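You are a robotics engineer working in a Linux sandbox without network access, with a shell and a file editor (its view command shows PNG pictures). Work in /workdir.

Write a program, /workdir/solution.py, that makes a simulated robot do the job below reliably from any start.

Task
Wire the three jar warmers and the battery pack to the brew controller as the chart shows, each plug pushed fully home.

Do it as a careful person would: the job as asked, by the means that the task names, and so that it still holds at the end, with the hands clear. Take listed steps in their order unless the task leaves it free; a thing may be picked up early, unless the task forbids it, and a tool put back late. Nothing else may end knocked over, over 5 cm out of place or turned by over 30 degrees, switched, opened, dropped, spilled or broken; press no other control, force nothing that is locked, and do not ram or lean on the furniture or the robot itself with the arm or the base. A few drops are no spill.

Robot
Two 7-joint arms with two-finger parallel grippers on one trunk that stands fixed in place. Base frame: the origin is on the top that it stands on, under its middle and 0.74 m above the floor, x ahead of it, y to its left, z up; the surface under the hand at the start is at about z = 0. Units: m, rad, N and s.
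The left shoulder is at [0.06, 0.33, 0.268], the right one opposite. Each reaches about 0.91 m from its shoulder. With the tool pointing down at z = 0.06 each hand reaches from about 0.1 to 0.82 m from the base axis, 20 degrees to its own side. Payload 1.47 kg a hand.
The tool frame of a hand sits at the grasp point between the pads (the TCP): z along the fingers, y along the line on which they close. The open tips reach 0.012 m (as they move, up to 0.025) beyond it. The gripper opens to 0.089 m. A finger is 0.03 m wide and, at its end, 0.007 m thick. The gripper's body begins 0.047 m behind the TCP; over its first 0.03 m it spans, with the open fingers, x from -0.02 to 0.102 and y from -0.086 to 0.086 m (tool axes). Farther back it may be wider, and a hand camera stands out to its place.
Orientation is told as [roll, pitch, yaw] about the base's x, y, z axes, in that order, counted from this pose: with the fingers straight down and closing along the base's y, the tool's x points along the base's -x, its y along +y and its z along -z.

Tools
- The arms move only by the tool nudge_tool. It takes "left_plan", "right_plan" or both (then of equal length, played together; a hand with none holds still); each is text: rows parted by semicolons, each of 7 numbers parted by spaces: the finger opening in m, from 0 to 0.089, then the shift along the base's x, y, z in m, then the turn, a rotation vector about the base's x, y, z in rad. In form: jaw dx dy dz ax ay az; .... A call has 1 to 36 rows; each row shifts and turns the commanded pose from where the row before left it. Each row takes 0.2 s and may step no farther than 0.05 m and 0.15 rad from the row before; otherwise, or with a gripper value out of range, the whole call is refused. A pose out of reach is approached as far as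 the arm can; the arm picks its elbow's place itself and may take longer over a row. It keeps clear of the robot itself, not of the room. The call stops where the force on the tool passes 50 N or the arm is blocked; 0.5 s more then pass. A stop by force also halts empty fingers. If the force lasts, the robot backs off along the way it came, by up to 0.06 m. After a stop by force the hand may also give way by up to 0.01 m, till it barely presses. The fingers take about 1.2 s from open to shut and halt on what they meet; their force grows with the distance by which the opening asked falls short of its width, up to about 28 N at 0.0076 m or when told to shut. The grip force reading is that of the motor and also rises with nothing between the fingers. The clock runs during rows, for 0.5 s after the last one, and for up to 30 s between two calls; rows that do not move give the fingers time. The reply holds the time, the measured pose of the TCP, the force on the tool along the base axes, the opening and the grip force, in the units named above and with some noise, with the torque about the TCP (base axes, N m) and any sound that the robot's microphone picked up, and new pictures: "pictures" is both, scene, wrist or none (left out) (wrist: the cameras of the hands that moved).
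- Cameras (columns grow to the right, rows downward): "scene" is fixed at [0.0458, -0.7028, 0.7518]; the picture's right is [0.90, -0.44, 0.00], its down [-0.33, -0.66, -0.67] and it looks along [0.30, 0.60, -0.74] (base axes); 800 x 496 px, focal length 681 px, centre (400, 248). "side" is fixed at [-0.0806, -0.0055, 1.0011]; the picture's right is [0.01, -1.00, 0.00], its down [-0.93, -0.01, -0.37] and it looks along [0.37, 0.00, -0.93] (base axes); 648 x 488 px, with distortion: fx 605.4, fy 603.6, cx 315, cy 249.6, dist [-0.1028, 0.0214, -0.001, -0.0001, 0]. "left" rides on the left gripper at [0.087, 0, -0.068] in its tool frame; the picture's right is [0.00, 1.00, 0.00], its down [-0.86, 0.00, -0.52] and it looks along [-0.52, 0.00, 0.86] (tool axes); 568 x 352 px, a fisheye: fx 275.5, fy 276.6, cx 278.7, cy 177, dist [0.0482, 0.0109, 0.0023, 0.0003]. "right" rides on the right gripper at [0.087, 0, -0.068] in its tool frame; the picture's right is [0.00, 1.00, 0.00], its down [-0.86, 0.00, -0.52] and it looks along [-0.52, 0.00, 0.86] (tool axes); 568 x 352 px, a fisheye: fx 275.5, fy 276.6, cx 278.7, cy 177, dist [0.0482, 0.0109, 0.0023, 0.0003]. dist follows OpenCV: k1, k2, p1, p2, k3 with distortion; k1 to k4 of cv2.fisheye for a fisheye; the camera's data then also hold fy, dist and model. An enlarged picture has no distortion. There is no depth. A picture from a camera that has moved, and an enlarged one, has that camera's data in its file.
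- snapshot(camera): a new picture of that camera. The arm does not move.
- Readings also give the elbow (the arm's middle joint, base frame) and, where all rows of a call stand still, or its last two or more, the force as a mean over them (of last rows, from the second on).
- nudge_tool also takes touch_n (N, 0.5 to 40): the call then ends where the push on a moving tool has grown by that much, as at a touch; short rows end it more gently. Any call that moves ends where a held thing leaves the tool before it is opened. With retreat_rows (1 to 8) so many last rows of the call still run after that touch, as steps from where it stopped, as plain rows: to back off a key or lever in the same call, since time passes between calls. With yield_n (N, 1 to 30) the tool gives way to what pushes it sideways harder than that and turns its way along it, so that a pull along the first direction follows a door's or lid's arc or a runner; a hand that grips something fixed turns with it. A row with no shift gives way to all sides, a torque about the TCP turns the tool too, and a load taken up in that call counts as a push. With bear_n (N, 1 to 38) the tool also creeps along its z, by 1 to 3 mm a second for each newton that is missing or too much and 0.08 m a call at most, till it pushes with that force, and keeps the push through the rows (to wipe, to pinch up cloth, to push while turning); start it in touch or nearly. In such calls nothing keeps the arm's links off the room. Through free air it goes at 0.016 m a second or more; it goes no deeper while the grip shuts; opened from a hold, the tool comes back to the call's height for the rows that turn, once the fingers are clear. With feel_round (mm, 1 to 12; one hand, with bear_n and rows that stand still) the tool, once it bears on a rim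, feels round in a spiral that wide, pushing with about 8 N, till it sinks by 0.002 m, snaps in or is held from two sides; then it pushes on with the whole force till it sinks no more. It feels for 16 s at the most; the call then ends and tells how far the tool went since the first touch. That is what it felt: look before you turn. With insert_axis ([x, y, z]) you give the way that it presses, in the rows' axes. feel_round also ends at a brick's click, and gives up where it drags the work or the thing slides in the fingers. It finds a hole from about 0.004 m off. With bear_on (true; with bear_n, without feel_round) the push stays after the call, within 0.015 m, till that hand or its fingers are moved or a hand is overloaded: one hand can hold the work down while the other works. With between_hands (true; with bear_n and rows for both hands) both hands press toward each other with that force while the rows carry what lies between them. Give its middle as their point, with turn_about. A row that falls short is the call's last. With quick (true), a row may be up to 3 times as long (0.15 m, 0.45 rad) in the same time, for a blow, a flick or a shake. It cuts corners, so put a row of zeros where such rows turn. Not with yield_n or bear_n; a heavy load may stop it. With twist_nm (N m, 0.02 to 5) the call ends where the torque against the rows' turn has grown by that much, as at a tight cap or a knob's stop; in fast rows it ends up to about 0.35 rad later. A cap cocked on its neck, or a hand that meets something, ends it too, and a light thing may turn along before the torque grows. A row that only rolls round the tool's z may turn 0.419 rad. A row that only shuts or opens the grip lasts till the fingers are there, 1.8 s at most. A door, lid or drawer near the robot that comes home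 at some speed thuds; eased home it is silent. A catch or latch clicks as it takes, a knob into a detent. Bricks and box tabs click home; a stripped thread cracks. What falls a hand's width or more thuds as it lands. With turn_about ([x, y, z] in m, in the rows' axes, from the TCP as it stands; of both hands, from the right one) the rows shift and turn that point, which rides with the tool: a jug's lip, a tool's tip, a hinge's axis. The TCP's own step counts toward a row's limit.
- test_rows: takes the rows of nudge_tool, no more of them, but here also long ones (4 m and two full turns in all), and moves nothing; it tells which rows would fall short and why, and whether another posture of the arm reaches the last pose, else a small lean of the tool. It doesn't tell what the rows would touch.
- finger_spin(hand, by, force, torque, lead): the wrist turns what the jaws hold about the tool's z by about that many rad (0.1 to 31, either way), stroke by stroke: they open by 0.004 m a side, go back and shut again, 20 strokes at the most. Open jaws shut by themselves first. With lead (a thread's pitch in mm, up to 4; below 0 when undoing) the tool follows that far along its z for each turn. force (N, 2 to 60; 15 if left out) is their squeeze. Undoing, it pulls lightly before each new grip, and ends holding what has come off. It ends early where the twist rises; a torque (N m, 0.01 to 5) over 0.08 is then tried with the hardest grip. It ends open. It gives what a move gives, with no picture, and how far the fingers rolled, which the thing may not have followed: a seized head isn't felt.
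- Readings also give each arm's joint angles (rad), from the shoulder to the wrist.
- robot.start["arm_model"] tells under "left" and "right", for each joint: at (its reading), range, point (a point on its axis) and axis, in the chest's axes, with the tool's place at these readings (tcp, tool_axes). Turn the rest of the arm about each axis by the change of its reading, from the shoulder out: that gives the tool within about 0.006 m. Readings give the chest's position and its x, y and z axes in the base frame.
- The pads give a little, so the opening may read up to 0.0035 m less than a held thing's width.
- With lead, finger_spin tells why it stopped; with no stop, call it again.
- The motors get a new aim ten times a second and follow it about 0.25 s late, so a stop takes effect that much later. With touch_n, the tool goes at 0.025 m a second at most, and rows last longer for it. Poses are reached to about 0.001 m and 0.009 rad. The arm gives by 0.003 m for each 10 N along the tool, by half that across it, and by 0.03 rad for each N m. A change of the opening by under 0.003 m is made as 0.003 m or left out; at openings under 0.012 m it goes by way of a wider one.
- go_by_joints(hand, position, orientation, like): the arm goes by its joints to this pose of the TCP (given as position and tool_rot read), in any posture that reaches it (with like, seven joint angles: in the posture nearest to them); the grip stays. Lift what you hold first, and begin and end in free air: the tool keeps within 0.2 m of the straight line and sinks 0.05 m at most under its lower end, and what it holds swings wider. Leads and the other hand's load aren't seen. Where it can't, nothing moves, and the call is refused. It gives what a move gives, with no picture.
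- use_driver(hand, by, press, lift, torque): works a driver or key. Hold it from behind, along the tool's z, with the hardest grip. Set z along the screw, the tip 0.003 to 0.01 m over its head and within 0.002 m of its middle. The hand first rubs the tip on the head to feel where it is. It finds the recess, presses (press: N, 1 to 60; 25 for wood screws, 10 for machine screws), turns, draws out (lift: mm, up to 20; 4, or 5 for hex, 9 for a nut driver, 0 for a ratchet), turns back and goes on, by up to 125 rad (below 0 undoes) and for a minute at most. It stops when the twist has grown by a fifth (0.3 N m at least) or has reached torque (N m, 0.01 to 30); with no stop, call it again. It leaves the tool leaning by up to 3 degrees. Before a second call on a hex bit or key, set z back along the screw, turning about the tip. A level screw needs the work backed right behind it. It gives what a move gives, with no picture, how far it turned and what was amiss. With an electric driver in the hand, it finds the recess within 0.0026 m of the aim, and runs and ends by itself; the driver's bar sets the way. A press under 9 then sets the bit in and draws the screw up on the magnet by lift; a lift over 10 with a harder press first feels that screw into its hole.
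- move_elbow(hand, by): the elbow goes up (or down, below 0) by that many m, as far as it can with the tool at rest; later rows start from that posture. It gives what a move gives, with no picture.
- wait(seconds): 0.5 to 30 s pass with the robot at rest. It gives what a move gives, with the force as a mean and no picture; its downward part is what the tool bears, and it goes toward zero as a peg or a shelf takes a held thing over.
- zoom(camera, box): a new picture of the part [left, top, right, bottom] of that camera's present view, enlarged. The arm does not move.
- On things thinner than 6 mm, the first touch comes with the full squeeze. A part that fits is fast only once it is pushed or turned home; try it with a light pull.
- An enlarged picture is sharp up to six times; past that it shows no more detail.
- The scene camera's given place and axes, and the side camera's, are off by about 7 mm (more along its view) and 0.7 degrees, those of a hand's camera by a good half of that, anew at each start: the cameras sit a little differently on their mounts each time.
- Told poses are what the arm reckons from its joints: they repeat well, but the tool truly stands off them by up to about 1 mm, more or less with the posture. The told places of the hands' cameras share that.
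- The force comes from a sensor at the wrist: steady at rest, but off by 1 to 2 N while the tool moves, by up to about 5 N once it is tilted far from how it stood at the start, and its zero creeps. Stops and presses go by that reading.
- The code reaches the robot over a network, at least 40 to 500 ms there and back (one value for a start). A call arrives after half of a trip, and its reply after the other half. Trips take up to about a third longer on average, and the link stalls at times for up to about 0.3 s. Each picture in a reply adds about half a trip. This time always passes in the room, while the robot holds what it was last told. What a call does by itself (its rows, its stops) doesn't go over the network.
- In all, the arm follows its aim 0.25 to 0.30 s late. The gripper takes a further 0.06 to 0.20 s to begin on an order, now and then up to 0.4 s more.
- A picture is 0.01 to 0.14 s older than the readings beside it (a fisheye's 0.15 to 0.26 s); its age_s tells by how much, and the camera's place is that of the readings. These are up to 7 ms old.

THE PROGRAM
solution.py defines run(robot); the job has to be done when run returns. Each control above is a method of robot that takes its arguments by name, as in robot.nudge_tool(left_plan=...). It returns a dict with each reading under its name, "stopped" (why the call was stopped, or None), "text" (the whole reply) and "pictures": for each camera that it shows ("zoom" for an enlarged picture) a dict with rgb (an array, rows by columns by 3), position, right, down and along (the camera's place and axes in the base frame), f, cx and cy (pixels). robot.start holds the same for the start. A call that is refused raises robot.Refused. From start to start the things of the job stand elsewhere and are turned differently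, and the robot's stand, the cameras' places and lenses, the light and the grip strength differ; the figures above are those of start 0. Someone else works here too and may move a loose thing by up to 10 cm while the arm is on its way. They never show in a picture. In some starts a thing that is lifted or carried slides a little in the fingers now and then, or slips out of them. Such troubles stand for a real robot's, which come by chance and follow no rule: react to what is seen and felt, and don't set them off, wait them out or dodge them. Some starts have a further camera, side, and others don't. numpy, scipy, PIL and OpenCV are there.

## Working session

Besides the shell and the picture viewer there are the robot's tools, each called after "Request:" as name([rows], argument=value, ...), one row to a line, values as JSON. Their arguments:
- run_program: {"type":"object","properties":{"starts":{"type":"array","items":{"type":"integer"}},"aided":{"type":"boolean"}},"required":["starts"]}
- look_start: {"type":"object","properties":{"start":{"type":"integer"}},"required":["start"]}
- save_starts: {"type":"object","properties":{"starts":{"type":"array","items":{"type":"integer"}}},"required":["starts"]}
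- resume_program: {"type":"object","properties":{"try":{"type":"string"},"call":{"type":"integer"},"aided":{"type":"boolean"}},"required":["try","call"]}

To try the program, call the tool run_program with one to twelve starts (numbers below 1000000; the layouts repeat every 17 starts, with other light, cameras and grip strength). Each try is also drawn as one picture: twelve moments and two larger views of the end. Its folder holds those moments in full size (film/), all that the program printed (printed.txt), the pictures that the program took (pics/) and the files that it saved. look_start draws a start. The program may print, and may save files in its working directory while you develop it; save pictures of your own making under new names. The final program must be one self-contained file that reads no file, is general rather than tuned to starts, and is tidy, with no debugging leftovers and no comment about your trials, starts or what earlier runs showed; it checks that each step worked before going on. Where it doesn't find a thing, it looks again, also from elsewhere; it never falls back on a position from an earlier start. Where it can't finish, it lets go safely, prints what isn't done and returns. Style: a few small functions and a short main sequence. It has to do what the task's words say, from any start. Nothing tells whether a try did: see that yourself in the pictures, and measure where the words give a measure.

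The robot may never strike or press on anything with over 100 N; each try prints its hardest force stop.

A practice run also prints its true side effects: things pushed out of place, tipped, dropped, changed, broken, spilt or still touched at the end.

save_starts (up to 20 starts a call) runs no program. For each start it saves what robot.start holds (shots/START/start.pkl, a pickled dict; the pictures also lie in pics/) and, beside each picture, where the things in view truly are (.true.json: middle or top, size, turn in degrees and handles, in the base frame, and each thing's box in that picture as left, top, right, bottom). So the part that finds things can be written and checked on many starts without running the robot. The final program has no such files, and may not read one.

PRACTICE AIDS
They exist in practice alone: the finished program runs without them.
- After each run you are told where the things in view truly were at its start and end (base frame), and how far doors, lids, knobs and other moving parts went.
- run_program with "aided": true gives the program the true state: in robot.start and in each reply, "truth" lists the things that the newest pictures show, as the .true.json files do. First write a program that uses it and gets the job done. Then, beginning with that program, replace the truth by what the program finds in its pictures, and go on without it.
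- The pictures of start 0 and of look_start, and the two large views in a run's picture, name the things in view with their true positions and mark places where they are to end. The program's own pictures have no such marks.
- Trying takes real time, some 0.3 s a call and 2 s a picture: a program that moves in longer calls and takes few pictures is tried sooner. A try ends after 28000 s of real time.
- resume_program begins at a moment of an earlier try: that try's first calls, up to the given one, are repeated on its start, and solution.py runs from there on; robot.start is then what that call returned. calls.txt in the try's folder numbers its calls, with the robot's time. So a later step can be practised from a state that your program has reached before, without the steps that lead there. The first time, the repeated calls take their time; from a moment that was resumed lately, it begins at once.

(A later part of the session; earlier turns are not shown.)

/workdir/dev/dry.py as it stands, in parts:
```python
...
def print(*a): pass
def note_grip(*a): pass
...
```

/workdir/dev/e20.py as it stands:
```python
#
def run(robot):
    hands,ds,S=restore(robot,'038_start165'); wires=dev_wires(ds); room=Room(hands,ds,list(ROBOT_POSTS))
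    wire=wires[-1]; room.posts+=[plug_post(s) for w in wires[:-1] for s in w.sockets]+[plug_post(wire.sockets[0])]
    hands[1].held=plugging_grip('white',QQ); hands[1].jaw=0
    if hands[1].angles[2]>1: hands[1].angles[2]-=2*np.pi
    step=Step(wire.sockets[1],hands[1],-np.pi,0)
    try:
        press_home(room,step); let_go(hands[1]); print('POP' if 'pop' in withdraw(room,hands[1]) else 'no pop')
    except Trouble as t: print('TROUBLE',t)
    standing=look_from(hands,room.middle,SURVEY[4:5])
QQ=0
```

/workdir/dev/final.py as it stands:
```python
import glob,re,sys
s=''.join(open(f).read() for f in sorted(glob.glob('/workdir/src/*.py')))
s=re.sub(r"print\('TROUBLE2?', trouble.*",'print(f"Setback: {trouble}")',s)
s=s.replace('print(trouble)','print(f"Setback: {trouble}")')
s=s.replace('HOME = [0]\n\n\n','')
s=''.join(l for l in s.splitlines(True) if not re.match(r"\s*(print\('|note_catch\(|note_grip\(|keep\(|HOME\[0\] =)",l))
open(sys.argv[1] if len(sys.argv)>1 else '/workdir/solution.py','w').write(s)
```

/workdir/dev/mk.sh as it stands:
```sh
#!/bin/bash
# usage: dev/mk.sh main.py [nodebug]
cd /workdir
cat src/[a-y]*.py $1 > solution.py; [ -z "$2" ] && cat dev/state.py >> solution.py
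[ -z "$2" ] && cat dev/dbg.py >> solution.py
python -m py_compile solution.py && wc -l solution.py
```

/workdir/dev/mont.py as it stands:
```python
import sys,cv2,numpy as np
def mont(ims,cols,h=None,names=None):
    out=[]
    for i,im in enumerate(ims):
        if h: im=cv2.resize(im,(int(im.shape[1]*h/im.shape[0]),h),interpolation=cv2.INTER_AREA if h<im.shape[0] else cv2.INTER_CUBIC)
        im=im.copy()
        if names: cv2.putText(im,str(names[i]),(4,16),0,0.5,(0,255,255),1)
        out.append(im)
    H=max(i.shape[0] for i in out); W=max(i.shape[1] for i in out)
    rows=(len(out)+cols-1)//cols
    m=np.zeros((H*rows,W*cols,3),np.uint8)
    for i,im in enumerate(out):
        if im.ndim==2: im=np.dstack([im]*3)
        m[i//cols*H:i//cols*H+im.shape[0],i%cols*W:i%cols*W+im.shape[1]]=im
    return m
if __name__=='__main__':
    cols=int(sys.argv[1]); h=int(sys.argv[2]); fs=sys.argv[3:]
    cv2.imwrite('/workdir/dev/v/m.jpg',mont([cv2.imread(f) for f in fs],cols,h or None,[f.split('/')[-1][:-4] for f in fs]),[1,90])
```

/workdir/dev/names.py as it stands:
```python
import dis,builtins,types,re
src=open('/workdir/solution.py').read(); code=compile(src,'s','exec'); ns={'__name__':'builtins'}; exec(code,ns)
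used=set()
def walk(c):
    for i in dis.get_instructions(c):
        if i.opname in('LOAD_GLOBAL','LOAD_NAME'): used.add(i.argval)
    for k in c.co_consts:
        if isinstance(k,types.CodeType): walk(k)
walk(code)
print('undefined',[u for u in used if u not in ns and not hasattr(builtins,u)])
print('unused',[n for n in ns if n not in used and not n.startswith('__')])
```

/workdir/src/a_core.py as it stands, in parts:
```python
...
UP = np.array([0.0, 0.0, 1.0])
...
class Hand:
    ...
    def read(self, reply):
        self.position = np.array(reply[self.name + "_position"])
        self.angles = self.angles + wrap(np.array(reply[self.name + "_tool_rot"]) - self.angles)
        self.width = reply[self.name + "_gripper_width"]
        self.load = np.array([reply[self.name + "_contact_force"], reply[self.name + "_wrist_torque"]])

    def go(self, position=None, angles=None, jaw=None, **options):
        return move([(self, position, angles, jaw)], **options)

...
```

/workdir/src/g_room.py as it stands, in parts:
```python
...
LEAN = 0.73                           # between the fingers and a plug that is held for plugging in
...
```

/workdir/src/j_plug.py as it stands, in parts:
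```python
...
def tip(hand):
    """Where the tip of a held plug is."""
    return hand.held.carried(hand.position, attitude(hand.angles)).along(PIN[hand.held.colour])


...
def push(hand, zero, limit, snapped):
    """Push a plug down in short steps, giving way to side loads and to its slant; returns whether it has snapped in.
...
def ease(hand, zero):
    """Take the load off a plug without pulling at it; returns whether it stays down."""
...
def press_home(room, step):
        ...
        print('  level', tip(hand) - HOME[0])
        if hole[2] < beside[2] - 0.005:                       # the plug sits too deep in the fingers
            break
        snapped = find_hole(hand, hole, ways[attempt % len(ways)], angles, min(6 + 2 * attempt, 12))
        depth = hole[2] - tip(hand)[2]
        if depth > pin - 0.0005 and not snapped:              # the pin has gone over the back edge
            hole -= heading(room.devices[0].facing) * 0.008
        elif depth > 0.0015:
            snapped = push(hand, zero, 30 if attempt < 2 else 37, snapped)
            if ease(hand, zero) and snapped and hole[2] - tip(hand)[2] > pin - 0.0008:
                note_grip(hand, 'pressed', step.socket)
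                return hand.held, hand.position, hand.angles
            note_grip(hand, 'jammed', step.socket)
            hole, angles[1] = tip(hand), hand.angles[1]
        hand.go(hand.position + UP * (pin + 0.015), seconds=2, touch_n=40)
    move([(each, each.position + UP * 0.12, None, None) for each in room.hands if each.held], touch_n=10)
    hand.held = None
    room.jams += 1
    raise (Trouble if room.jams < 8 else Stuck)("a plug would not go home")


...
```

View /workdir/dev/v/m.jpg

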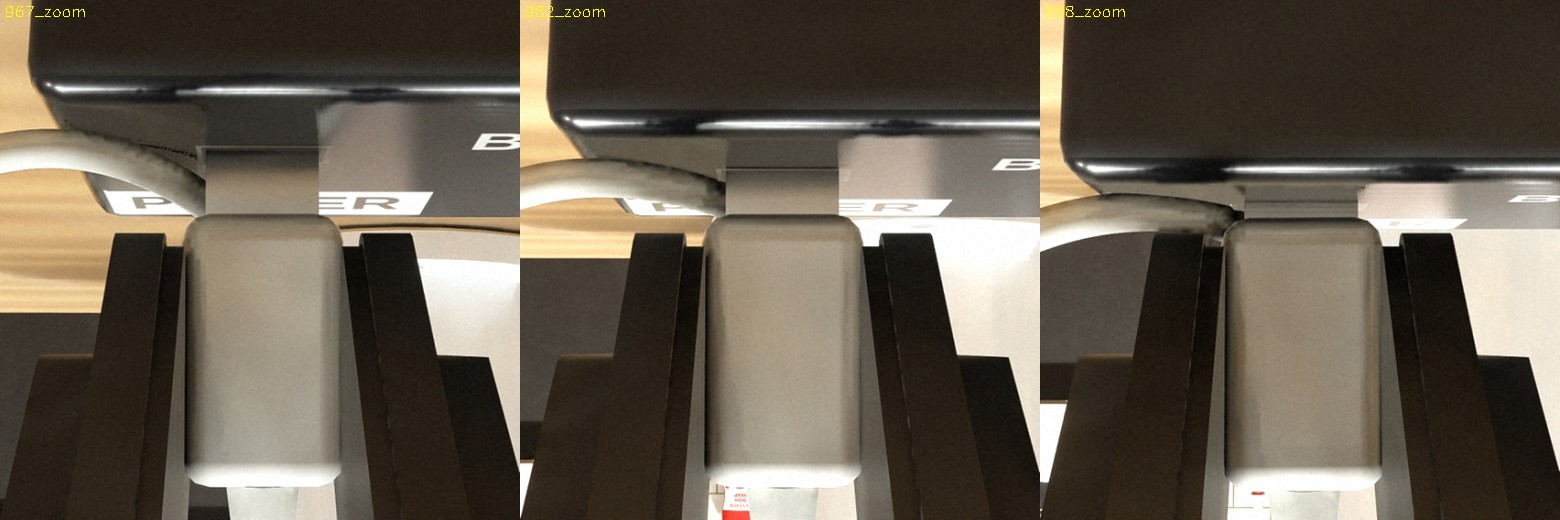

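```bash
cd /workdir
cat > dev/t53.py <<'E'
import re,glob,sys,numpy as np
num=r'-?\d+\.?\d*(?:e-?\d+)?'
def parse(l):
    m=re.search(r" [LR] p(\[.*?\]) r(\[.*?\]) f(\[.*?\]) m(\[.*?\]) w([\d.]+)/([\d.]+)",l); return m and [np.array(eval(x)) for x in m.groups()]
R=[]
for f in sorted(glob.glob('/workdir/runs/03[2567]_*/log.txt')):
    L=open(f,errors='ignore').read().split('\n'); last='x'
    for i,l in enumerate(L):
        if l.startswith('GRIP pressed') or l.startswith('WIRE') or l.startswith('TROUBLE'): last='x'
        if not l.startswith('GRIP hover'): continue
        first=last=='x'; last='h'
        if not first: continue
        col=l.split()[3]; z=parse(L[i-2])
        if not z: continue
        yaw=z[1][2]; P=[]; lev=None; end=None
        for j in range(i+1,len(L)):
            if L[j].startswith('GRIP'): end=L[j].split()[1]; break
            if L[j].startswith('  level'): lev=float(re.findall(num,L[j])[2])
            if L[j].startswith('  pushed'):
                v=[float(x) for x in re.findall(num,L[j])]; P.append(v[:8]+['True' in L[j]])
        if not P or len(P[0])<9: continue
        P=np.array(P,float); h=np.array([np.cos(yaw),np.sin(yaw)]); s=np.array([-h[1],h[0]])
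        pre=P[P[:,8]==0]
        R.append((f[14:17]+f[-11:-8],col,P[0,:2]@h*1000,P[-1,:2]@h*1000,P[-1,:2]@s*1000,pre[:,5].max() if len(pre) else 0,P[-1,7]+0.73,P[-1,6],end,lev*1000,z[1][2]))
for col in ('white','red','blue'):
    A=[r for r in R if r[1]==col]; print(col,len(A),'e mean/sd',np.round([np.mean([r[3] for r in A]),np.std([r[3] for r in A])],2),'side',np.round([np.mean([r[4] for r in A]),np.std([r[4] for r in A])],2))
    for lo,hi in((-9,-3),(-3,-2),(-2,-1),(-1,0),(0,1),(1,2),(2,3),(3,9)):
        B=[r for r in A if lo<=r[3]<hi]
        if B: print(f'  e {lo}..{hi} n={len(B)} F={np.mean([r[5] for r in B]):.1f} max {max(r[5] for r in B):.0f} dpitch={np.mean([r[6] for r in B]):.3f} slant={np.mean([r[7] for r in B]):.3f} jam={sum(r[8]!="pressed" for r in B)} level={np.mean([r[9] for r in B]):.1f}')
print([(r[0],round(r[3],1),round(r[5]),r[8][0],round(r[10],1)) for r in sorted(R,key=lambda r:r[3]) if r[1]=='white'])
E
python dev/t53.py
```

```text
white 90 e mean/sd [0.74 1.62] side [-0.1   1.03]
  e -9..-3 n=1 F=18.3 max 18 dpitch=0.011 slant=-0.082 jam=0 level=-0.6
  e -3..-2 n=3 F=15.6 max 18 dpitch=-0.016 slant=0.063 jam=0 level=0.2
  e -2..-1 n=6 F=14.0 max 18 dpitch=-0.014 slant=-0.002 jam=0 level=-0.1
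  e -1..0 n=20 F=16.6 max 27 dpitch=-0.019 slant=0.001 jam=1 level=-0.2
  e 0..1 n=22 F=17.1 max 32 dpitch=-0.012 slant=0.009 jam=1 level=0.2
  e 1..2 n=23 F=16.6 max 26 dpitch=-0.007 slant=0.114 jam=1 level=0.3
  e 2..3 n=9 F=14.6 max 19 dpitch=-0.011 slant=0.044 jam=1 level=-0.2
  e 3..9 n=6 F=16.4 max 28 dpitch=-0.004 slant=0.083 jam=0 level=-1.2
red 286 e mean/sd [0.13 1.4 ] side [-0.12  0.91]
  e -9..-3 n=1 F=17.1 max 17 dpitch=-0.019 slant=-0.045 jam=0 level=2.1
  e -3..-2 n=14 F=13.0 max 27 dpitch=-0.015 slant=0.041 jam=1 level=-0.0
  e -2..-1 n=29 F=12.4 max 32 dpitch=-0.026 slant=0.058 jam=1 level=-0.0
  e -1..0 n=97 F=15.2 max 31 dpitch=-0.018 slant=0.043 jam=9 level=0.5
  e 0..1 n=86 F=14.8 max 31 dpitch=-0.014 slant=0.062 jam=7 level=0.4
  e 1..2 n=38 F=12.6 max 28 dpitch=-0.015 slant=0.065 jam=0 level=0.3
  e 2..3 n=14 F=12.1 max 22 dpitch=-0.017 slant=0.089 jam=0 level=0.7
  e 3..9 n=7 F=12.9 max 31 dpitch=-0.018 slant=0.072 jam=1 level=-1.0
blue 283 e mean/sd [0.48 1.69] side [-0.02  0.89]
  e -9..-3 n=5 F=17.0 max 26 dpitch=-0.012 slant=0.064 jam=0 level=0.3
  e -3..-2 n=13 F=11.5 max 21 dpitch=-0.017 slant=0.083 jam=0 level=-0.1
  e -2..-1 n=29 F=14.1 max 21 dpitch=-0.015 slant=0.058 jam=1 level=-0.4
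  e -1..0 n=62 F=15.3 max 32 dpitch=-0.017 slant=0.044 jam=1 level=-0.2
  e 0..1 n=68 F=15.2 max 31 dpitch=-0.017 slant=0.049 jam=2 level=-0.1
  e 1..2 n=64 F=15.4 max 24 dpitch=-0.020 slant=0.032 jam=0 level=-0.2
  e 2..3 n=32 F=15.3 max 28 dpitch=-0.019 slant=0.037 jam=0 level=-0.3
  e 3..9 n=8 F=18.5 max 30 dpitch=-0.042 slant=0.021 jam=1 level=-0.2
[('035140', np.float64(-3.2), 18, 'p', np.float64(0.0)), ('035131', np.float64(-2.9), 18, 'p', np.float64(-0.0)), ('036159', np.float64(-2.7), 14, 'p', np.float64(3.1)), ('032127', np.float64(-2.4), 15, 'p', np.float64(0.0)), ('032117', np.float64(-1.8), 15, 'p', np.float64(3.1)), ('037158', np.float64(-1.5), 15, 'p', np.float64(0.0)), ('032118', np.float64(-1.3), 18, 'p', np.float64(0.0)), ('035133', np.float64(-1.2), 13, 'p', np.float64(-1.6)), ('032126', np.float64(-1.1), 16, 'p', np.float64(-3.1)), ('035133', np.float64(-1.0), 7, 'p', np.float64(3.1)), ('036156', np.float64(-1.0), 24, 'p', np.float64(0.0)), ('035129', np.float64(-0.9), 0, 'p', np.float64(0.0)), ('032119', np.float64(-0.9), 12, 'p', np.float64(-3.1)), ('036158', np.float64(-0.9), 17, 'p', np.float64(0.0)), ('032124', np.float64(-0.8), 21, 'p', np.float64(0.0)), ('037160', np.float64(-0.6), 24, 'p', np.float64(0.0)), ('037156', np.float64(-0.6), 17, 'p', np.float64(0.0)), ('037152', np.float64(-0.4), 27, 'p', np.float64(0.0)), ('035137', np.float64(-0.4), 15, 'p', np.float64(0.0)), ('037144', np.float64(-0.4), 19, 'j', np.float64(3.1)), ('037147', np.float64(-0.3), 24, 'p', np.float64(0.0)), ('036147', np.float64(-0.2), 18, 'p', np.float64(-0.0)), ('032127', np.float64(-0.2), 13, 'p', np.float64(-3.1)), ('036152', np.float64(-0.1), 14, 'p', np.float64(0.0)), ('037146', np.float64(-0.1), 19, 'p', np.float64(-3.1)), ('037145', np.float64(-0.1), 12, 'p', np.float64(3.1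)), ('036157', np.float64(-0.0), 16, 'p', np.float64(3.1)), ('036145', np.float64(-0.0), 0, 'p', np.float64(-0.0)), ('032117', np.float64(-0.0), 18, 'p', np.float64(0.0)), ('032116', np.float64(-0.0), 21, 'p', np.float64(3.1)), ('036157', np.float64(0.0), 21, 'p', np.float64(-0.0)), ('035142', np.float64(0.1), 19, 'p', np.float64(0.0)), ('037158', np.float64(0.1), 16, 'p', np.float64(3.1)), ('036144', np.float64(0.3), 16, 'p', np.float64(3.1)), ('036160', np.float64(0.3), 23, 'p', np.float64(0.0)), ('032116', np.float64(0.3), 20, 'p', np.float64(-1.6)), ('036152', np.float64(0.4), 7, 'p', np.float64(-3.1)), ('032123', np.float64(0.5), 15, 'p', np.float64(-3.1)), ('037150', np.float64(0.5), 8, 'p', np.float64(-3.1)), ('036146', np.float64(0.5), 16, 'p', np.float64(-0.0)), ('036145', np.float64(0.6), 32, 'j', np.float64(-3.1)), ('032121', np.float64(0.7), 23, 'p', np.float64(0.0)), ('035132', np.float64(0.7), 22, 'p', np.float64(0.0)), ('035141', np.float64(0.7), 23, 'p', np.float64(-0.0)), ('037147', np.float64(0.7), 0, 'p', np.float64(3.1)), ('037153', np.float64(0.7), 8, 'p', np.float64(3.1)), ('036153', np.float64(0.7), 25, 'p', np.float64(3.1)), ('035143', np.float64(0.8), 20, 'p', np.float64(-0.0)), ('035142', np.float64(0.8), 10, 'p', np.float64(-3.1)), ('036150', np.float64(0.9), 21, 'p', np.float64(-1.6)), ('032123', np.float64(0.9), 16, 'p', np.float64(0.0)), ('032120', np.float64(0.9), 15, 'p', np.float64(0.0)), ('037150', np.float64(1.0), 20, 'p', np.float64(-1.6)), ('032124', np.float64(1.1), 15, 'p', np.float64(-3.1)), ('032125', np.float64(1.1), 17, 'p', np.float64(0.0)), ('032126', np.float64(1.1), 26, 'p', np.float64(0.0)), ('035128', np.float64(1.1), 16, 'p', np.float64(0.0)), ('035139', np.float64(1.1), 15, 'p', np.float64(3.1)), ('037144', np.float64(1.2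), 11, 'p', np.float64(-0.0)), ('036144', np.float64(1.2), 16, 'p', np.float64(-0.0)), ('037153', np.float64(1.2), 22, 'p', np.float64(-0.0)), ('036146', np.float64(1.2), 23, 'p', np.float64(-3.1)), ('035143', np.float64(1.2), 16, 'p', np.float64(3.1)), ('036147', np.float64(1.3), 12, 'p', np.float64(-3.1)), ('032120', np.float64(1.3), 16, 'p', np.float64(-3.1)), ('032118', np.float64(1.4), 15, 'p', np.float64(3.1)), ('037159', np.float64(1.4), 17, 'p', np.float64(-0.0)), ('037159', np.float64(1.4), 17, 'p', np.float64(-0.0)), ('036158', np.float64(1.5), 16, 'p', np.float64(-3.1)), ('035132', np.float64(1.5), 9, 'p', np.float64(-3.1)), ('037146', np.float64(1.6), 18, 'p', np.float64(0.0)), ('037156', np.float64(1.7), 13, 'p', np.float64(-3.1)), ('032119', np.float64(1.8), 15, 'p', np.float64(-0.0)), ('036160', np.float64(2.0), 17, 'p', np.float64(-3.1)), ('032125', np.float64(2.0), 16, 'j', np.float64(-3.1)), ('036153', np.float64(2.2), 10, 'p', np.float64(-0.0)), ('037152', np.float64(2.2), 11, 'p', np.float64(3.1)), ('036159', np.float64(2.3), 17, 'p', np.float64(-0.0)), ('035139', np.float64(2.6), 14, 'p', np.float64(-0.0)), ('036156', np.float64(2.6), 13, 'p', np.float64(-3.1)), ('037145', np.float64(2.8), 12, 'p', np.float64(-0.0)), ('032121', np.float64(2.8), 18, 'j', np.float64(3.1)), ('037160', np.float64(2.9), 19, 'p', np.float64(-3.1)), ('036150', np.float64(3.0), 17, 'p', np.float64(3.1)), ('035137', np.float64(3.1), 10, 'p', np.float64(-3.1)), ('035141', np.float64(3.4), 16, 'p', np.float64(-3.1)), ('035128', np.float64(3.9), 14, 'p', np.float64(-3.1)), ('035129', np.float64(5.0), 14, 'p', np.float64(-3.1)), ('035140', np.float64(5.1), 28, 'p', np.float64(-3.1)), ('035131', np.float64(5.9), 16, 'p', np.float64(-3.1))]
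```

```bash
cd /workdir; python - <<'E'
p='src/j_plug.py'; s=open(p).read()
old=s[s.index("            snapped = push(hand, zero, 30 if attempt < 2"):s.index("        hand.go(hand.position + UP * (pin + 0.015)")]
new='''            snapped = push(hand, zero, 30 if attempt < 4 else 37, snapped)
            stays, gap = ease(hand, zero), pin - hole[2] + tip(hand)[2]
            if snapped and stays and gap < 0.0008:
                note_grip(hand, 'pressed', step.socket)
                return hand.held, hand.position, hand.angles
            note_grip(hand, 'jammed', step.socket)
            hole, angles[1] = tip(hand), hand.angles[1]
            if gap > 0.0035:                                  # too much for a caught cord: the plug may be held askew
                angles[1] = (-0.1, 0.1, 0)[attempt % 3] - LEAN
'''
s=s.replace(old,new); open(p,'w').write(s)
E
sed -n '/^def press_home/,/^def unplug/p' src/j_plug.py; dev/mk.sh dev/e20.py
```

```text
def press_home(room, step):
    """Bring a held plug to its socket, feel it in and push it home; after a miss it comes in another way."""
    hand, pin, ways = step.hand, PIN[step.hand.held.colour], routes(room, step)
    hole, beside, angles = step.socket.copy(), step.socket + ways[0][0], over_socket(step, 0)[1]
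    HOME[0] = step.socket
    carry(step, ways[0][0])
    for attempt in range(6):
        hand.go(*tip_at(hand, np.append(beside[:2], tip(hand)[2]), angles), seconds=1)
        note_grip(hand, 'hover', beside)
        zero = hand.load
        hole[2] = feel_level(hand, step.socket, ways[0][0], angles)
        print('  level', tip(hand) - HOME[0])
        if hole[2] < beside[2] - 0.005:                       # the plug sits too deep in the fingers
            break
        snapped = find_hole(hand, hole, ways[attempt % len(ways)], angles, min(6 + 2 * attempt, 12))
        depth = hole[2] - tip(hand)[2]
        if depth > pin - 0.0005 and not snapped:              # the pin has gone over the back edge
            hole -= heading(room.devices[0].facing) * 0.008
        elif depth > 0.0015:
            snapped = push(hand, zero, 30 if attempt < 4 else 37, snapped)
            stays, gap = ease(hand, zero), pin - hole[2] + tip(hand)[2]
            if snapped and stays and gap < 0.0008:
                note_grip(hand, 'pressed', step.socket)
                return hand.held, hand.position, hand.angles
            note_grip(hand, 'jammed', step.socket)
            hole, angles[1] = tip(hand), hand.angles[1]
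            if gap > 0.0035:                                  # too much for a caught cord: the plug may be held askew
                angles[1] = (-0.1, 0.1, 0)[attempt % 3] - LEAN
        hand.go(hand.position + UP * (pin + 0.015), seconds=2, touch_n=40)
    move([(each, each.position + UP * 0.12, None, None) for each in room.hands if each.held], touch_n=10)
    hand.held = None
    room.jams += 1
    raise (Trouble if room.jams < 8 else Stuck)("a plug would not go home")


def unplug(hand, held, position, angles):
1443 solution.py
```

Request:
resume_program(try="038_start165", call=878)

```text
start 165: the program ran to its end; ended at 2134 s after 70 calls; force stops 0; side effects: none; picture: runs/043_start165/film.png
truly, at the start (base frame, m): red lead middle [0.214, 0.222, 0.003]; red plug middle [0.243, 0.127, 0.007], turned -151.0 degrees; red plug middle [0.278, 0.146, 0.007], turned -152.0 degrees; red lead middle [0.448, -0.378, 0.003]; red plug middle [0.43, -0.28, 0.007], turned 179.0 degrees; red plug middle [0.47, -0.281, 0.007], turned 179.0 degrees; red lead middle [0.444, 0.266, 0.003]; red plug middle [0.417, 0.17, 0.007], turned 176.0 degrees; red plug middle [0.457, 0.167, 0.007], turned 176.0 degrees; blue lead middle [0.546, -0.394, 0.003]; blue plug middle [0.519, -0.296, 0.007], turned -175.0 degrees; blue plug middle [0.558, -0.293, 0.007], turned -175.0 degrees; blue lead middle [0.334, 0.256, 0.003]; blue plug middle [0.318, 0.156, 0.007], turned -178.0 degrees; blue plug middle [0.358, 0.158, 0.007], turned -178.0 degrees; blue lead middle [0.509, 0.266, 0.003]
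truly, at the end (base frame, m): red lead middle [0.405, 0.022, 0.087]; red plug middle [0.319, 0.054, 0.046], turned 0.0 degrees; red plug middle [0.415, -0.028, 0.042], turned 91.0 degrees; red lead middle [0.391, 0.018, 0.108]; red plug middle [0.415, 0.09, 0.042], turned -91.0 degrees; red plug middle [0.32, 0.022, 0.046], turned 0.0 degrees; red lead middle [0.395, -0.047, 0.099]; red plug middle [0.415, -0.145, 0.042], turned 90.0 degrees; red plug middle [0.319, -0.01, 0.046], turned -1.0 degrees; blue lead middle [0.398, -0.032, 0.107]; blue plug middle [0.415, 0.046, 0.04], turned -91.0 degrees; blue plug middle [0.319, -0.08, 0.044], turned 0.0 degrees; blue lead middle [0.397, -0.019, 0.1]; blue plug middle [0.319, -0.048, 0.044], turned -1.0 degrees; blue plug middle [0.415, -0.072, 0.04], turned 93.0 degrees; blue lead middle [0.393, -0.112, 0.101]
```

```bash
cd /workdir; cp old/final_14a.py solution.py; grep -v '^ *\[' runs/043_start165/log.txt | cut -c1-120; python dev/mont.py 3 400 $(ls runs/043_start165/pics/*zoom.png | sort -t/ -k4 -n | tail -6)
```

```text
GRIP hover right white call 9 width 0.0172 truth None ('front-socket', [-0.3, -0.0, 21.5])
  high [-0.0264 -0.0003  0.0024]
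  level [-0.0158  0.0006 -0.0009]
  touched [ 0.0007  0.0004 -0.0008]
  felt [-0.0032  0.0015 -0.0028] [ 0.032  -0.768  -3.1742] True
  pushed [-0.0031  0.0015 -0.0026] [-0.4 -0.3  4.1] 0.0495462923315741 -0.728 False
  pushed [-0.003   0.0016 -0.0034] [-1.2 -0.6  7.6] 0.01943903721330645 -0.7329999999999999 False
  pushed [-0.003   0.0015 -0.0035] [-3.5 -0.8 16.8] 0.09942278440866484 -0.7390000000000001 False
  pushed [-0.0029  0.0015 -0.0036] [-2.   1.4 22.1] 0.032652839994172164 -0.7330000000000002 False
  pushed [-0.0027  0.0013 -0.0048] [-2.7  0.4 24.6] 0.09647984042738561 -0.735 False
  pushed [-0.0025  0.0014 -0.0054] [-2.3 -1.1 29.9] 0.059082518988283844 -0.726 False
  pushed [-0.0026  0.0015 -0.0056] [-2.6 -0.5 31. ] 0.11597672195827981 -0.726 False
  pushed [-0.0027  0.0014 -0.0059] [-2.   0.5 29.9] 0.08197756751714878 -0.7139999999999999 False
  pushed [-0.0026  0.0013 -0.0062] [-1.8  0.7 29.2] 0.03251529555658964 -0.7120000000000002 False
  pushed [-0.0029  0.0012 -0.0069] [-1.7  0.7 31. ] -0.01963021305628837 -0.7120000000000002 False
  ran on 0.6999999999999923
  eased [-0.0032  0.0013 -0.0072] [ 2.8 -0.7  1.6] -0.2846854756894702
GRIP jammed right white call 34 width 0.0169 truth None ('front-socket', [-3.4, 1.3, 1.8])
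GRIP hover right white call 37 width 0.0169 truth None ('front-socket', [-0.7, 0.0, 25.1])
  level [-0.0266 -0.0007  0.0008]
  touched [-0.002   0.0012 -0.0014]
  felt [-0.002   0.0016 -0.0041] [-0.005 -0.73  -3.126] False
  pushed [-0.0018  0.0015 -0.0041] [1.5 0.8 5.7] 0.0051160520431077945 -0.704 False
  pushed [-0.0018  0.0015 -0.0041] [-0.6  0.9 16.2] 0.041188094630719534 -0.7089999999999999 False
  pushed [-0.0019  0.0014 -0.0054] [-0.3  0.3 18.9] -0.02796925991200603 -0.7100000000000002 False
  pushed [-0.0016  0.0014 -0.0059] [-1.8  0.7 24.2] 0.0332448274127254 -0.7139999999999997 False
  pushed [-0.0015  0.0015 -0.0062] [-0.9 -0.3 28.4] 0.005063565271855946 -0.712 False
  pushed [-0.0011  0.0015 -0.0087] [ 1.   0.  22.8] -0.10281041428054058 -0.712 False
  pushed [-0.0012  0.0014 -0.0098] [-0.1 -0.7 29.8] -0.12015372321722358 -0.7210000000000002 False
  pushed [-0.001   0.0014 -0.011 ] [ 0.5 -1.  26.7] -0.21600572892385925 -0.7280000000000001 True
  ran on 1.210053716754738
  eased [-0.001   0.0015 -0.0111] [2.1 0.1 3.1] -0.08660720474961553
GRIP pressed right white call 60 width 0.0169 truth None ('front-socket', [-1.0, 1.4, -2.1])
no pop
```

View /workdir/dev/v/m.jpg

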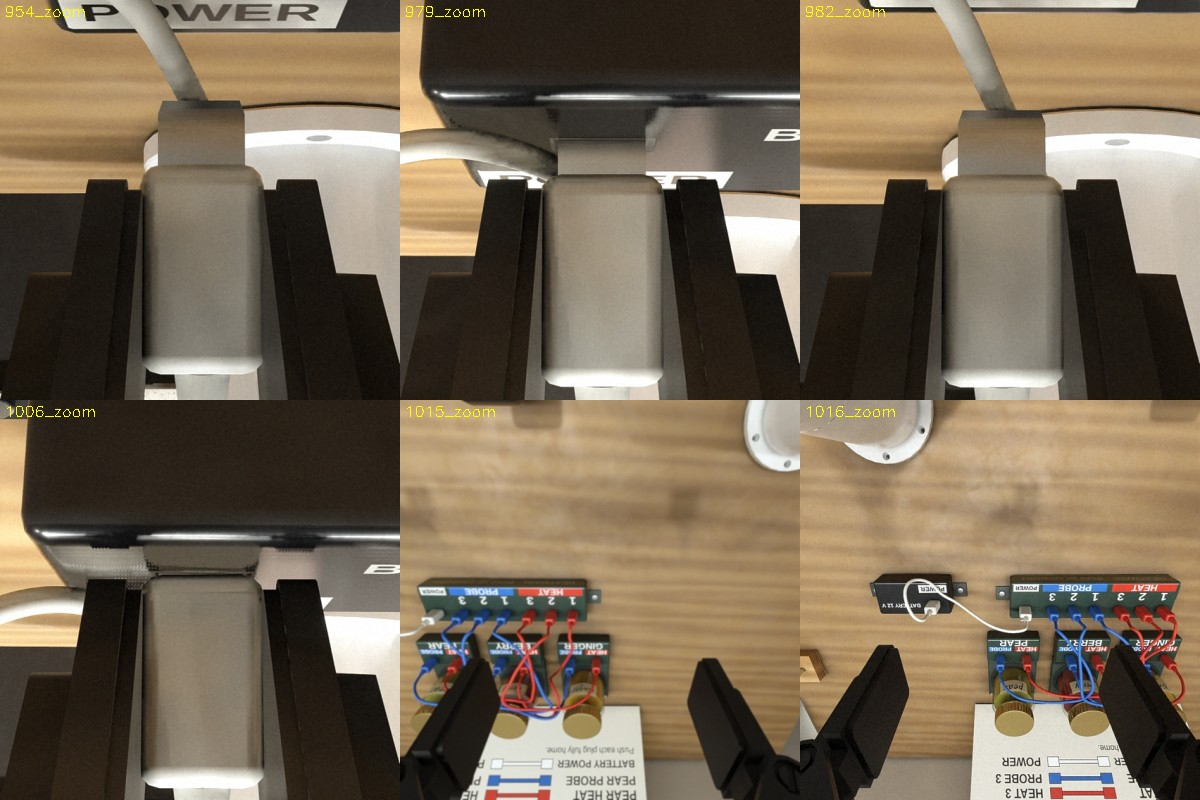

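```bash
cd /workdir; python - <<'E'
p='src/j_plug.py'; s=open(p).read()
old="            if gap > 0.0035:                                  # too much for a caught cord: the plug may be held askew\n"
new="            if depth < 0.003 or gap > 0.0035:                 # too high up for a caught cord: the plug may be held askew\n"
assert old in s
s=s.replace(old,new); open(p,'w').write(s)
E
dev/mk.sh dev/e20.py
```

```text
1443 solution.py
```

Request:
resume_program(try="038_start165", call=878)

```text
start 165: the program ran to its end; ended at 2137 s after 68 calls; force stops 0; side effects: none; picture: runs/044_start165/film.png
truly, at the start (base frame, m): red lead middle [0.214, 0.222, 0.003]; red plug middle [0.243, 0.127, 0.007], turned -151.0 degrees; red plug middle [0.278, 0.146, 0.007], turned -152.0 degrees; red lead middle [0.448, -0.378, 0.003]; red plug middle [0.43, -0.28, 0.007], turned 179.0 degrees; red plug middle [0.47, -0.281, 0.007], turned 179.0 degrees; red lead middle [0.444, 0.266, 0.003]; red plug middle [0.417, 0.17, 0.007], turned 176.0 degrees; red plug middle [0.457, 0.167, 0.007], turned 176.0 degrees; blue lead middle [0.546, -0.394, 0.003]; blue plug middle [0.519, -0.296, 0.007], turned -175.0 degrees; blue plug middle [0.558, -0.293, 0.007], turned -175.0 degrees; blue lead middle [0.334, 0.256, 0.003]; blue plug middle [0.318, 0.156, 0.007], turned -178.0 degrees; blue plug middle [0.358, 0.158, 0.007], turned -178.0 degrees; blue lead middle [0.509, 0.266, 0.003]
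truly, at the end (base frame, m): red lead middle [0.405, 0.022, 0.087]; red plug middle [0.319, 0.054, 0.046], turned 0.0 degrees; red plug middle [0.415, -0.028, 0.042], turned 91.0 degrees; red lead middle [0.391, 0.018, 0.108]; red plug middle [0.415, 0.09, 0.042], turned -91.0 degrees; red plug middle [0.32, 0.022, 0.046], turned 0.0 degrees; red lead middle [0.395, -0.047, 0.099]; red plug middle [0.415, -0.145, 0.042], turned 90.0 degrees; red plug middle [0.319, -0.01, 0.046], turned -1.0 degrees; blue lead middle [0.398, -0.032, 0.107]; blue plug middle [0.415, 0.046, 0.04], turned -91.0 degrees; blue plug middle [0.319, -0.08, 0.044], turned 0.0 degrees; blue lead middle [0.397, -0.019, 0.1]; blue plug middle [0.319, -0.048, 0.044], turned -1.0 degrees; blue plug middle [0.415, -0.072, 0.04], turned 93.0 degrees; blue lead middle [0.393, -0.112, 0.101]
```

```bash
cd /workdir; cp old/final_14a.py solution.py; grep -v '^ *\[' runs/044_start165/log.txt | cut -c1-110; python dev/mont.py 3 400 $(ls runs/044_start165/pics/*zoom.png | sort -t/ -k4 -n | tail -6)
```

```text
GRIP hover right white call 9 width 0.0172 truth None ('front-socket', [-0.0, -0.1, 20.6])
  high [-0.0267  0.      0.0025]
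  level [-0.0163  0.0004 -0.0008]
  touched [ 0.0008 -0.0006 -0.0011]
  felt [-0.0035  0.0013 -0.0033] [ 0.01  -0.754 -3.137] False
  pushed [-0.0031  0.0015 -0.0034] [-2.2 -1.5  8.1] -0.06345006770777724 -0.7300000000000002 False
  pushed [-0.003   0.0014 -0.0035] [-3.7 -1.5 14.6] 0.04396290036776263 -0.7310000000000001 False
  pushed [-0.003   0.0014 -0.0035] [-3.7 -0.9 20.7] 0.05521965479100639 -0.7329999999999999 False
  pushed [-0.003   0.0014 -0.0036] [-4.3 -0.2 29.8] 0.04179610140317757 -0.7350000000000001 False
  pushed [-0.003   0.0014 -0.0036] [-2.5 -1.6 29.5] 0.03983679072353465 -0.732 False
  pushed [-0.0028  0.0013 -0.0049] [-1.7 -0.8 27.9] 0.0030575887421787347 -0.7300000000000002 False
  pushed [-0.0029  0.0013 -0.0052] [-1.7 -0.2 31.1] 0.024513737180562368 -0.7300000000000002 False
  ran on 0.2999999999999947
  eased [-0.0028  0.0014 -0.0054] [ 1.9 -0.9  3.1] -0.1402983841395783
GRIP jammed right white call 30 width 0.0169 truth None ('front-socket', [-2.9, 1.4, 3.6])
GRIP hover right white call 33 width 0.0169 truth None ('front-socket', [0.8, 1.1, 27.1])
  high [-0.0267 -0.0004  0.0023]
  level [-0.0163 -0.0001 -0.0013]
  touched [-0.0035  0.0016 -0.0029]
  felt [-0.0032  0.0008 -0.0054] [ 0.03   -0.81   -3.1522] False
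  pushed [-0.0035  0.0011 -0.0053] [11.8 -2.1  5.3] 0.014174315596079486 -0.8219999999999998 False
  pushed [-0.0035  0.001  -0.0052] [ 7.3 -1.9 12.5] 0.07503622877785653 -0.8360000000000001 False
  pushed [-0.0035  0.0011 -0.006 ] [ 3.7 -0.5 21.3] 0.16000252552390162 -0.8460000000000001 False
  pushed [-0.0033  0.0011 -0.0092] [ 4.2 -0.2 17.8] -0.04241652188096562 -0.833 True
  pushed [-0.0034  0.0012 -0.0096] [ 2.   0.7 23. ] -0.019449941713733657 -0.8390000000000002 True
  pushed [-0.0035  0.0012 -0.0097] [ 1.4  0.5 27.3] -0.06318029520836571 -0.845 True
  ran on 3.7176301485489227
  eased [-0.0034  0.0013 -0.0097] [ 2.   1.5 -0.6] -0.022386021253657795
GRIP pressed right white call 58 width 0.0169 truth None ('front-socket', [-2.4, 1.3, -0.8])
no pop
```

View /workdir/dev/v/m.jpg

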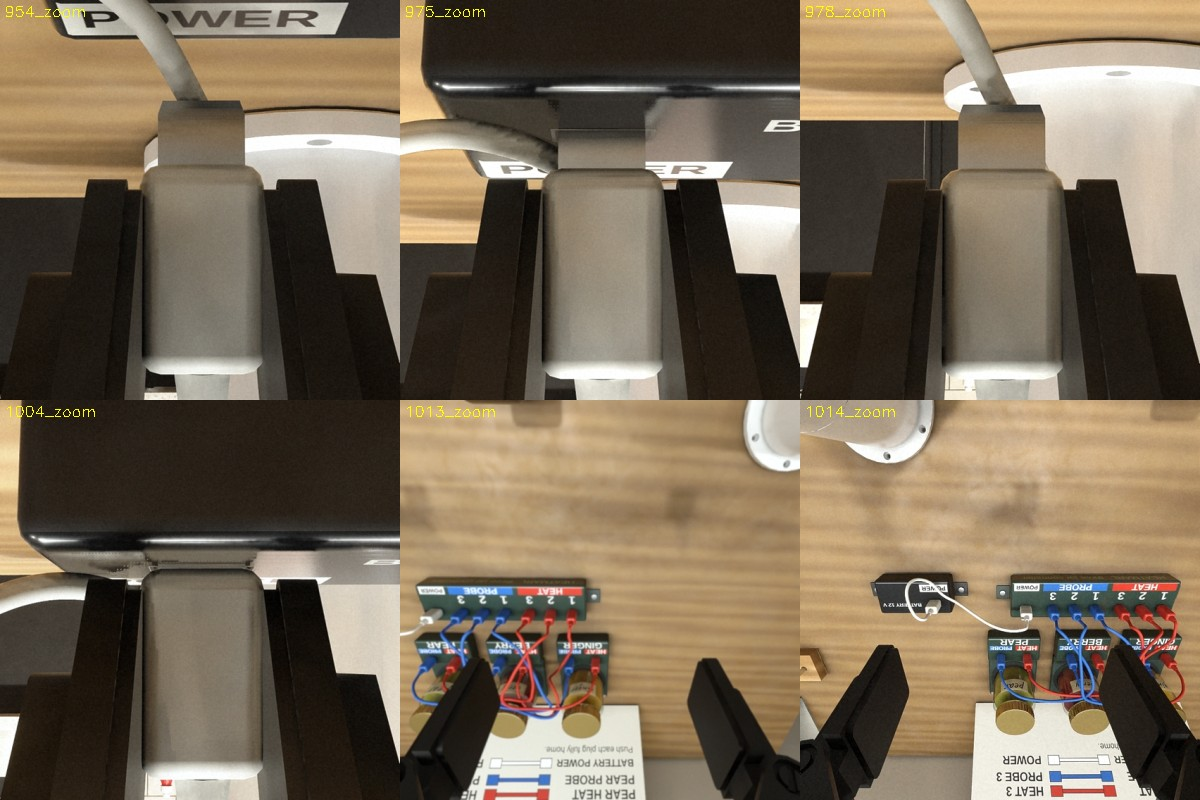

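```bash
cd /workdir; python dev/final.py; python dev/names.py; diff old/final_14a.py solution.py; grep -n "print\|open(\|pickle\|truth\|note_\|keep(" solution.py; awk 'length>130' solution.py | wc -l; cp solution.py old/final_15a.py; cp -r src old/src_ctx15a
```

```text
undefined []
unused ['run']
1045c1045
<         if fit > 0.5 and abs(angles[2] - 0.4 * catcher.side) < 1:
---
>         if fit > 0.5 and abs(angles[0]) < 1.35 and abs(angles[2] - 0.4 * catcher.side) < 1:
1137,1139c1137,1140
<         across = step.socket[1] * hand.side < -0.15           # the wrist then has to keep off the other shoulder
<         for lift, seconds in (([0, 0.03 * hand.side * across, 0.085], 4), (UP * 0.045, 1.2), (0, 1.2)):
<             hand.go(position + shift + lift, angles, seconds=seconds)
---
>         aside = hand.side * (step.socket[1] * hand.side < -0.15)      # keeps the wrist off the other shoulder
>         hand.go(position + shift + [0, 0.03 * aside, 0.085], angles, seconds=4)
>         hand.go(position + shift + [0, 0.018 * aside, 0.045], angles, seconds=1.2, touch_n=15)
>         hand.go(position + shift, angles, seconds=1.2)
1146a1148,1158
> def feel_level(hand, socket, offset, angles):
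>     """The height of a held plug's tip on the device beside a socket.
> 
>     A high touch may have been on a cord, so it is repeated nearer to the socket."""
>     touch_down(hand, socket + offset - UP * 0.009, angles)
>     if tip(hand)[2] > socket[2] + 0.001:
>         hand.go(*tip_at(hand, tip(hand) - 0.4 * offset + UP * 0.0027, angles), seconds=0.8, touch_n=15)
>         touch_down(hand, socket + 0.6 * offset - UP * 0.009, angles)
>     return tip(hand)[2]
> 
> 
1162c1174,1175
<     As it snaps in it has to run on for a good millimetre, which it cannot do with a cord caught under it."""
---
>     As a round pin snaps in it has to run on for a good millimetre, which it cannot do with a cord caught under its plug.
>     The flat blade only snaps at the very end of its way."""
1175c1188
<     return snapped and before - tip(hand)[2] > 0.0011
---
>     return snapped and (hand.held.colour == "white" or before - tip(hand)[2] > 0.0011)
1196,1197c1209
<         touch_down(hand, beside - UP * 0.009, angles)
<         hole[2] = tip(hand)[2]
---
>         hole[2] = feel_level(hand, step.socket, ways[0][0], angles)
1205,1206c1217,1219
<             snapped = push(hand, zero, 30 if attempt < 2 else 37, snapped)
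<             if ease(hand, zero) and snapped and hole[2] - tip(hand)[2] > pin - 0.0008:
---
>             snapped = push(hand, zero, 30 if attempt < 4 else 37, snapped)
>             stays, gap = ease(hand, zero), pin - hole[2] + tip(hand)[2]
>             if snapped and stays and gap < 0.0008:
1208a1222,1223
>             if depth < 0.003 or gap > 0.0035:                 # too high up for a caught cord: the plug may be held askew
>                 angles[1] = (-0.1, 0.1, 0)[attempt % 3] - LEAN
460:    """The words of a line of print (ink from 0 to 1), left to right, each cut to its outline."""
471:    """How well a word matches what is printed, height mm tall, at a spot on a device."""
502:    """For each word the index of the spot where it is printed, if all fit clearly."""
680:            print(f"Setback: {trouble}")
1321:            print(f"Setback: {trouble}")
1335:    print(f"The {wire.name} is in at both ends.")
1356:            print(f"Setback: {trouble}")
1382:            print(f"Setback: {trouble}")
1393:        print(reason)
1423:        print(reason)
1424:    print("Not done: " + ", ".join(missing) if missing else "All seven leads are plugged in.")
0
```

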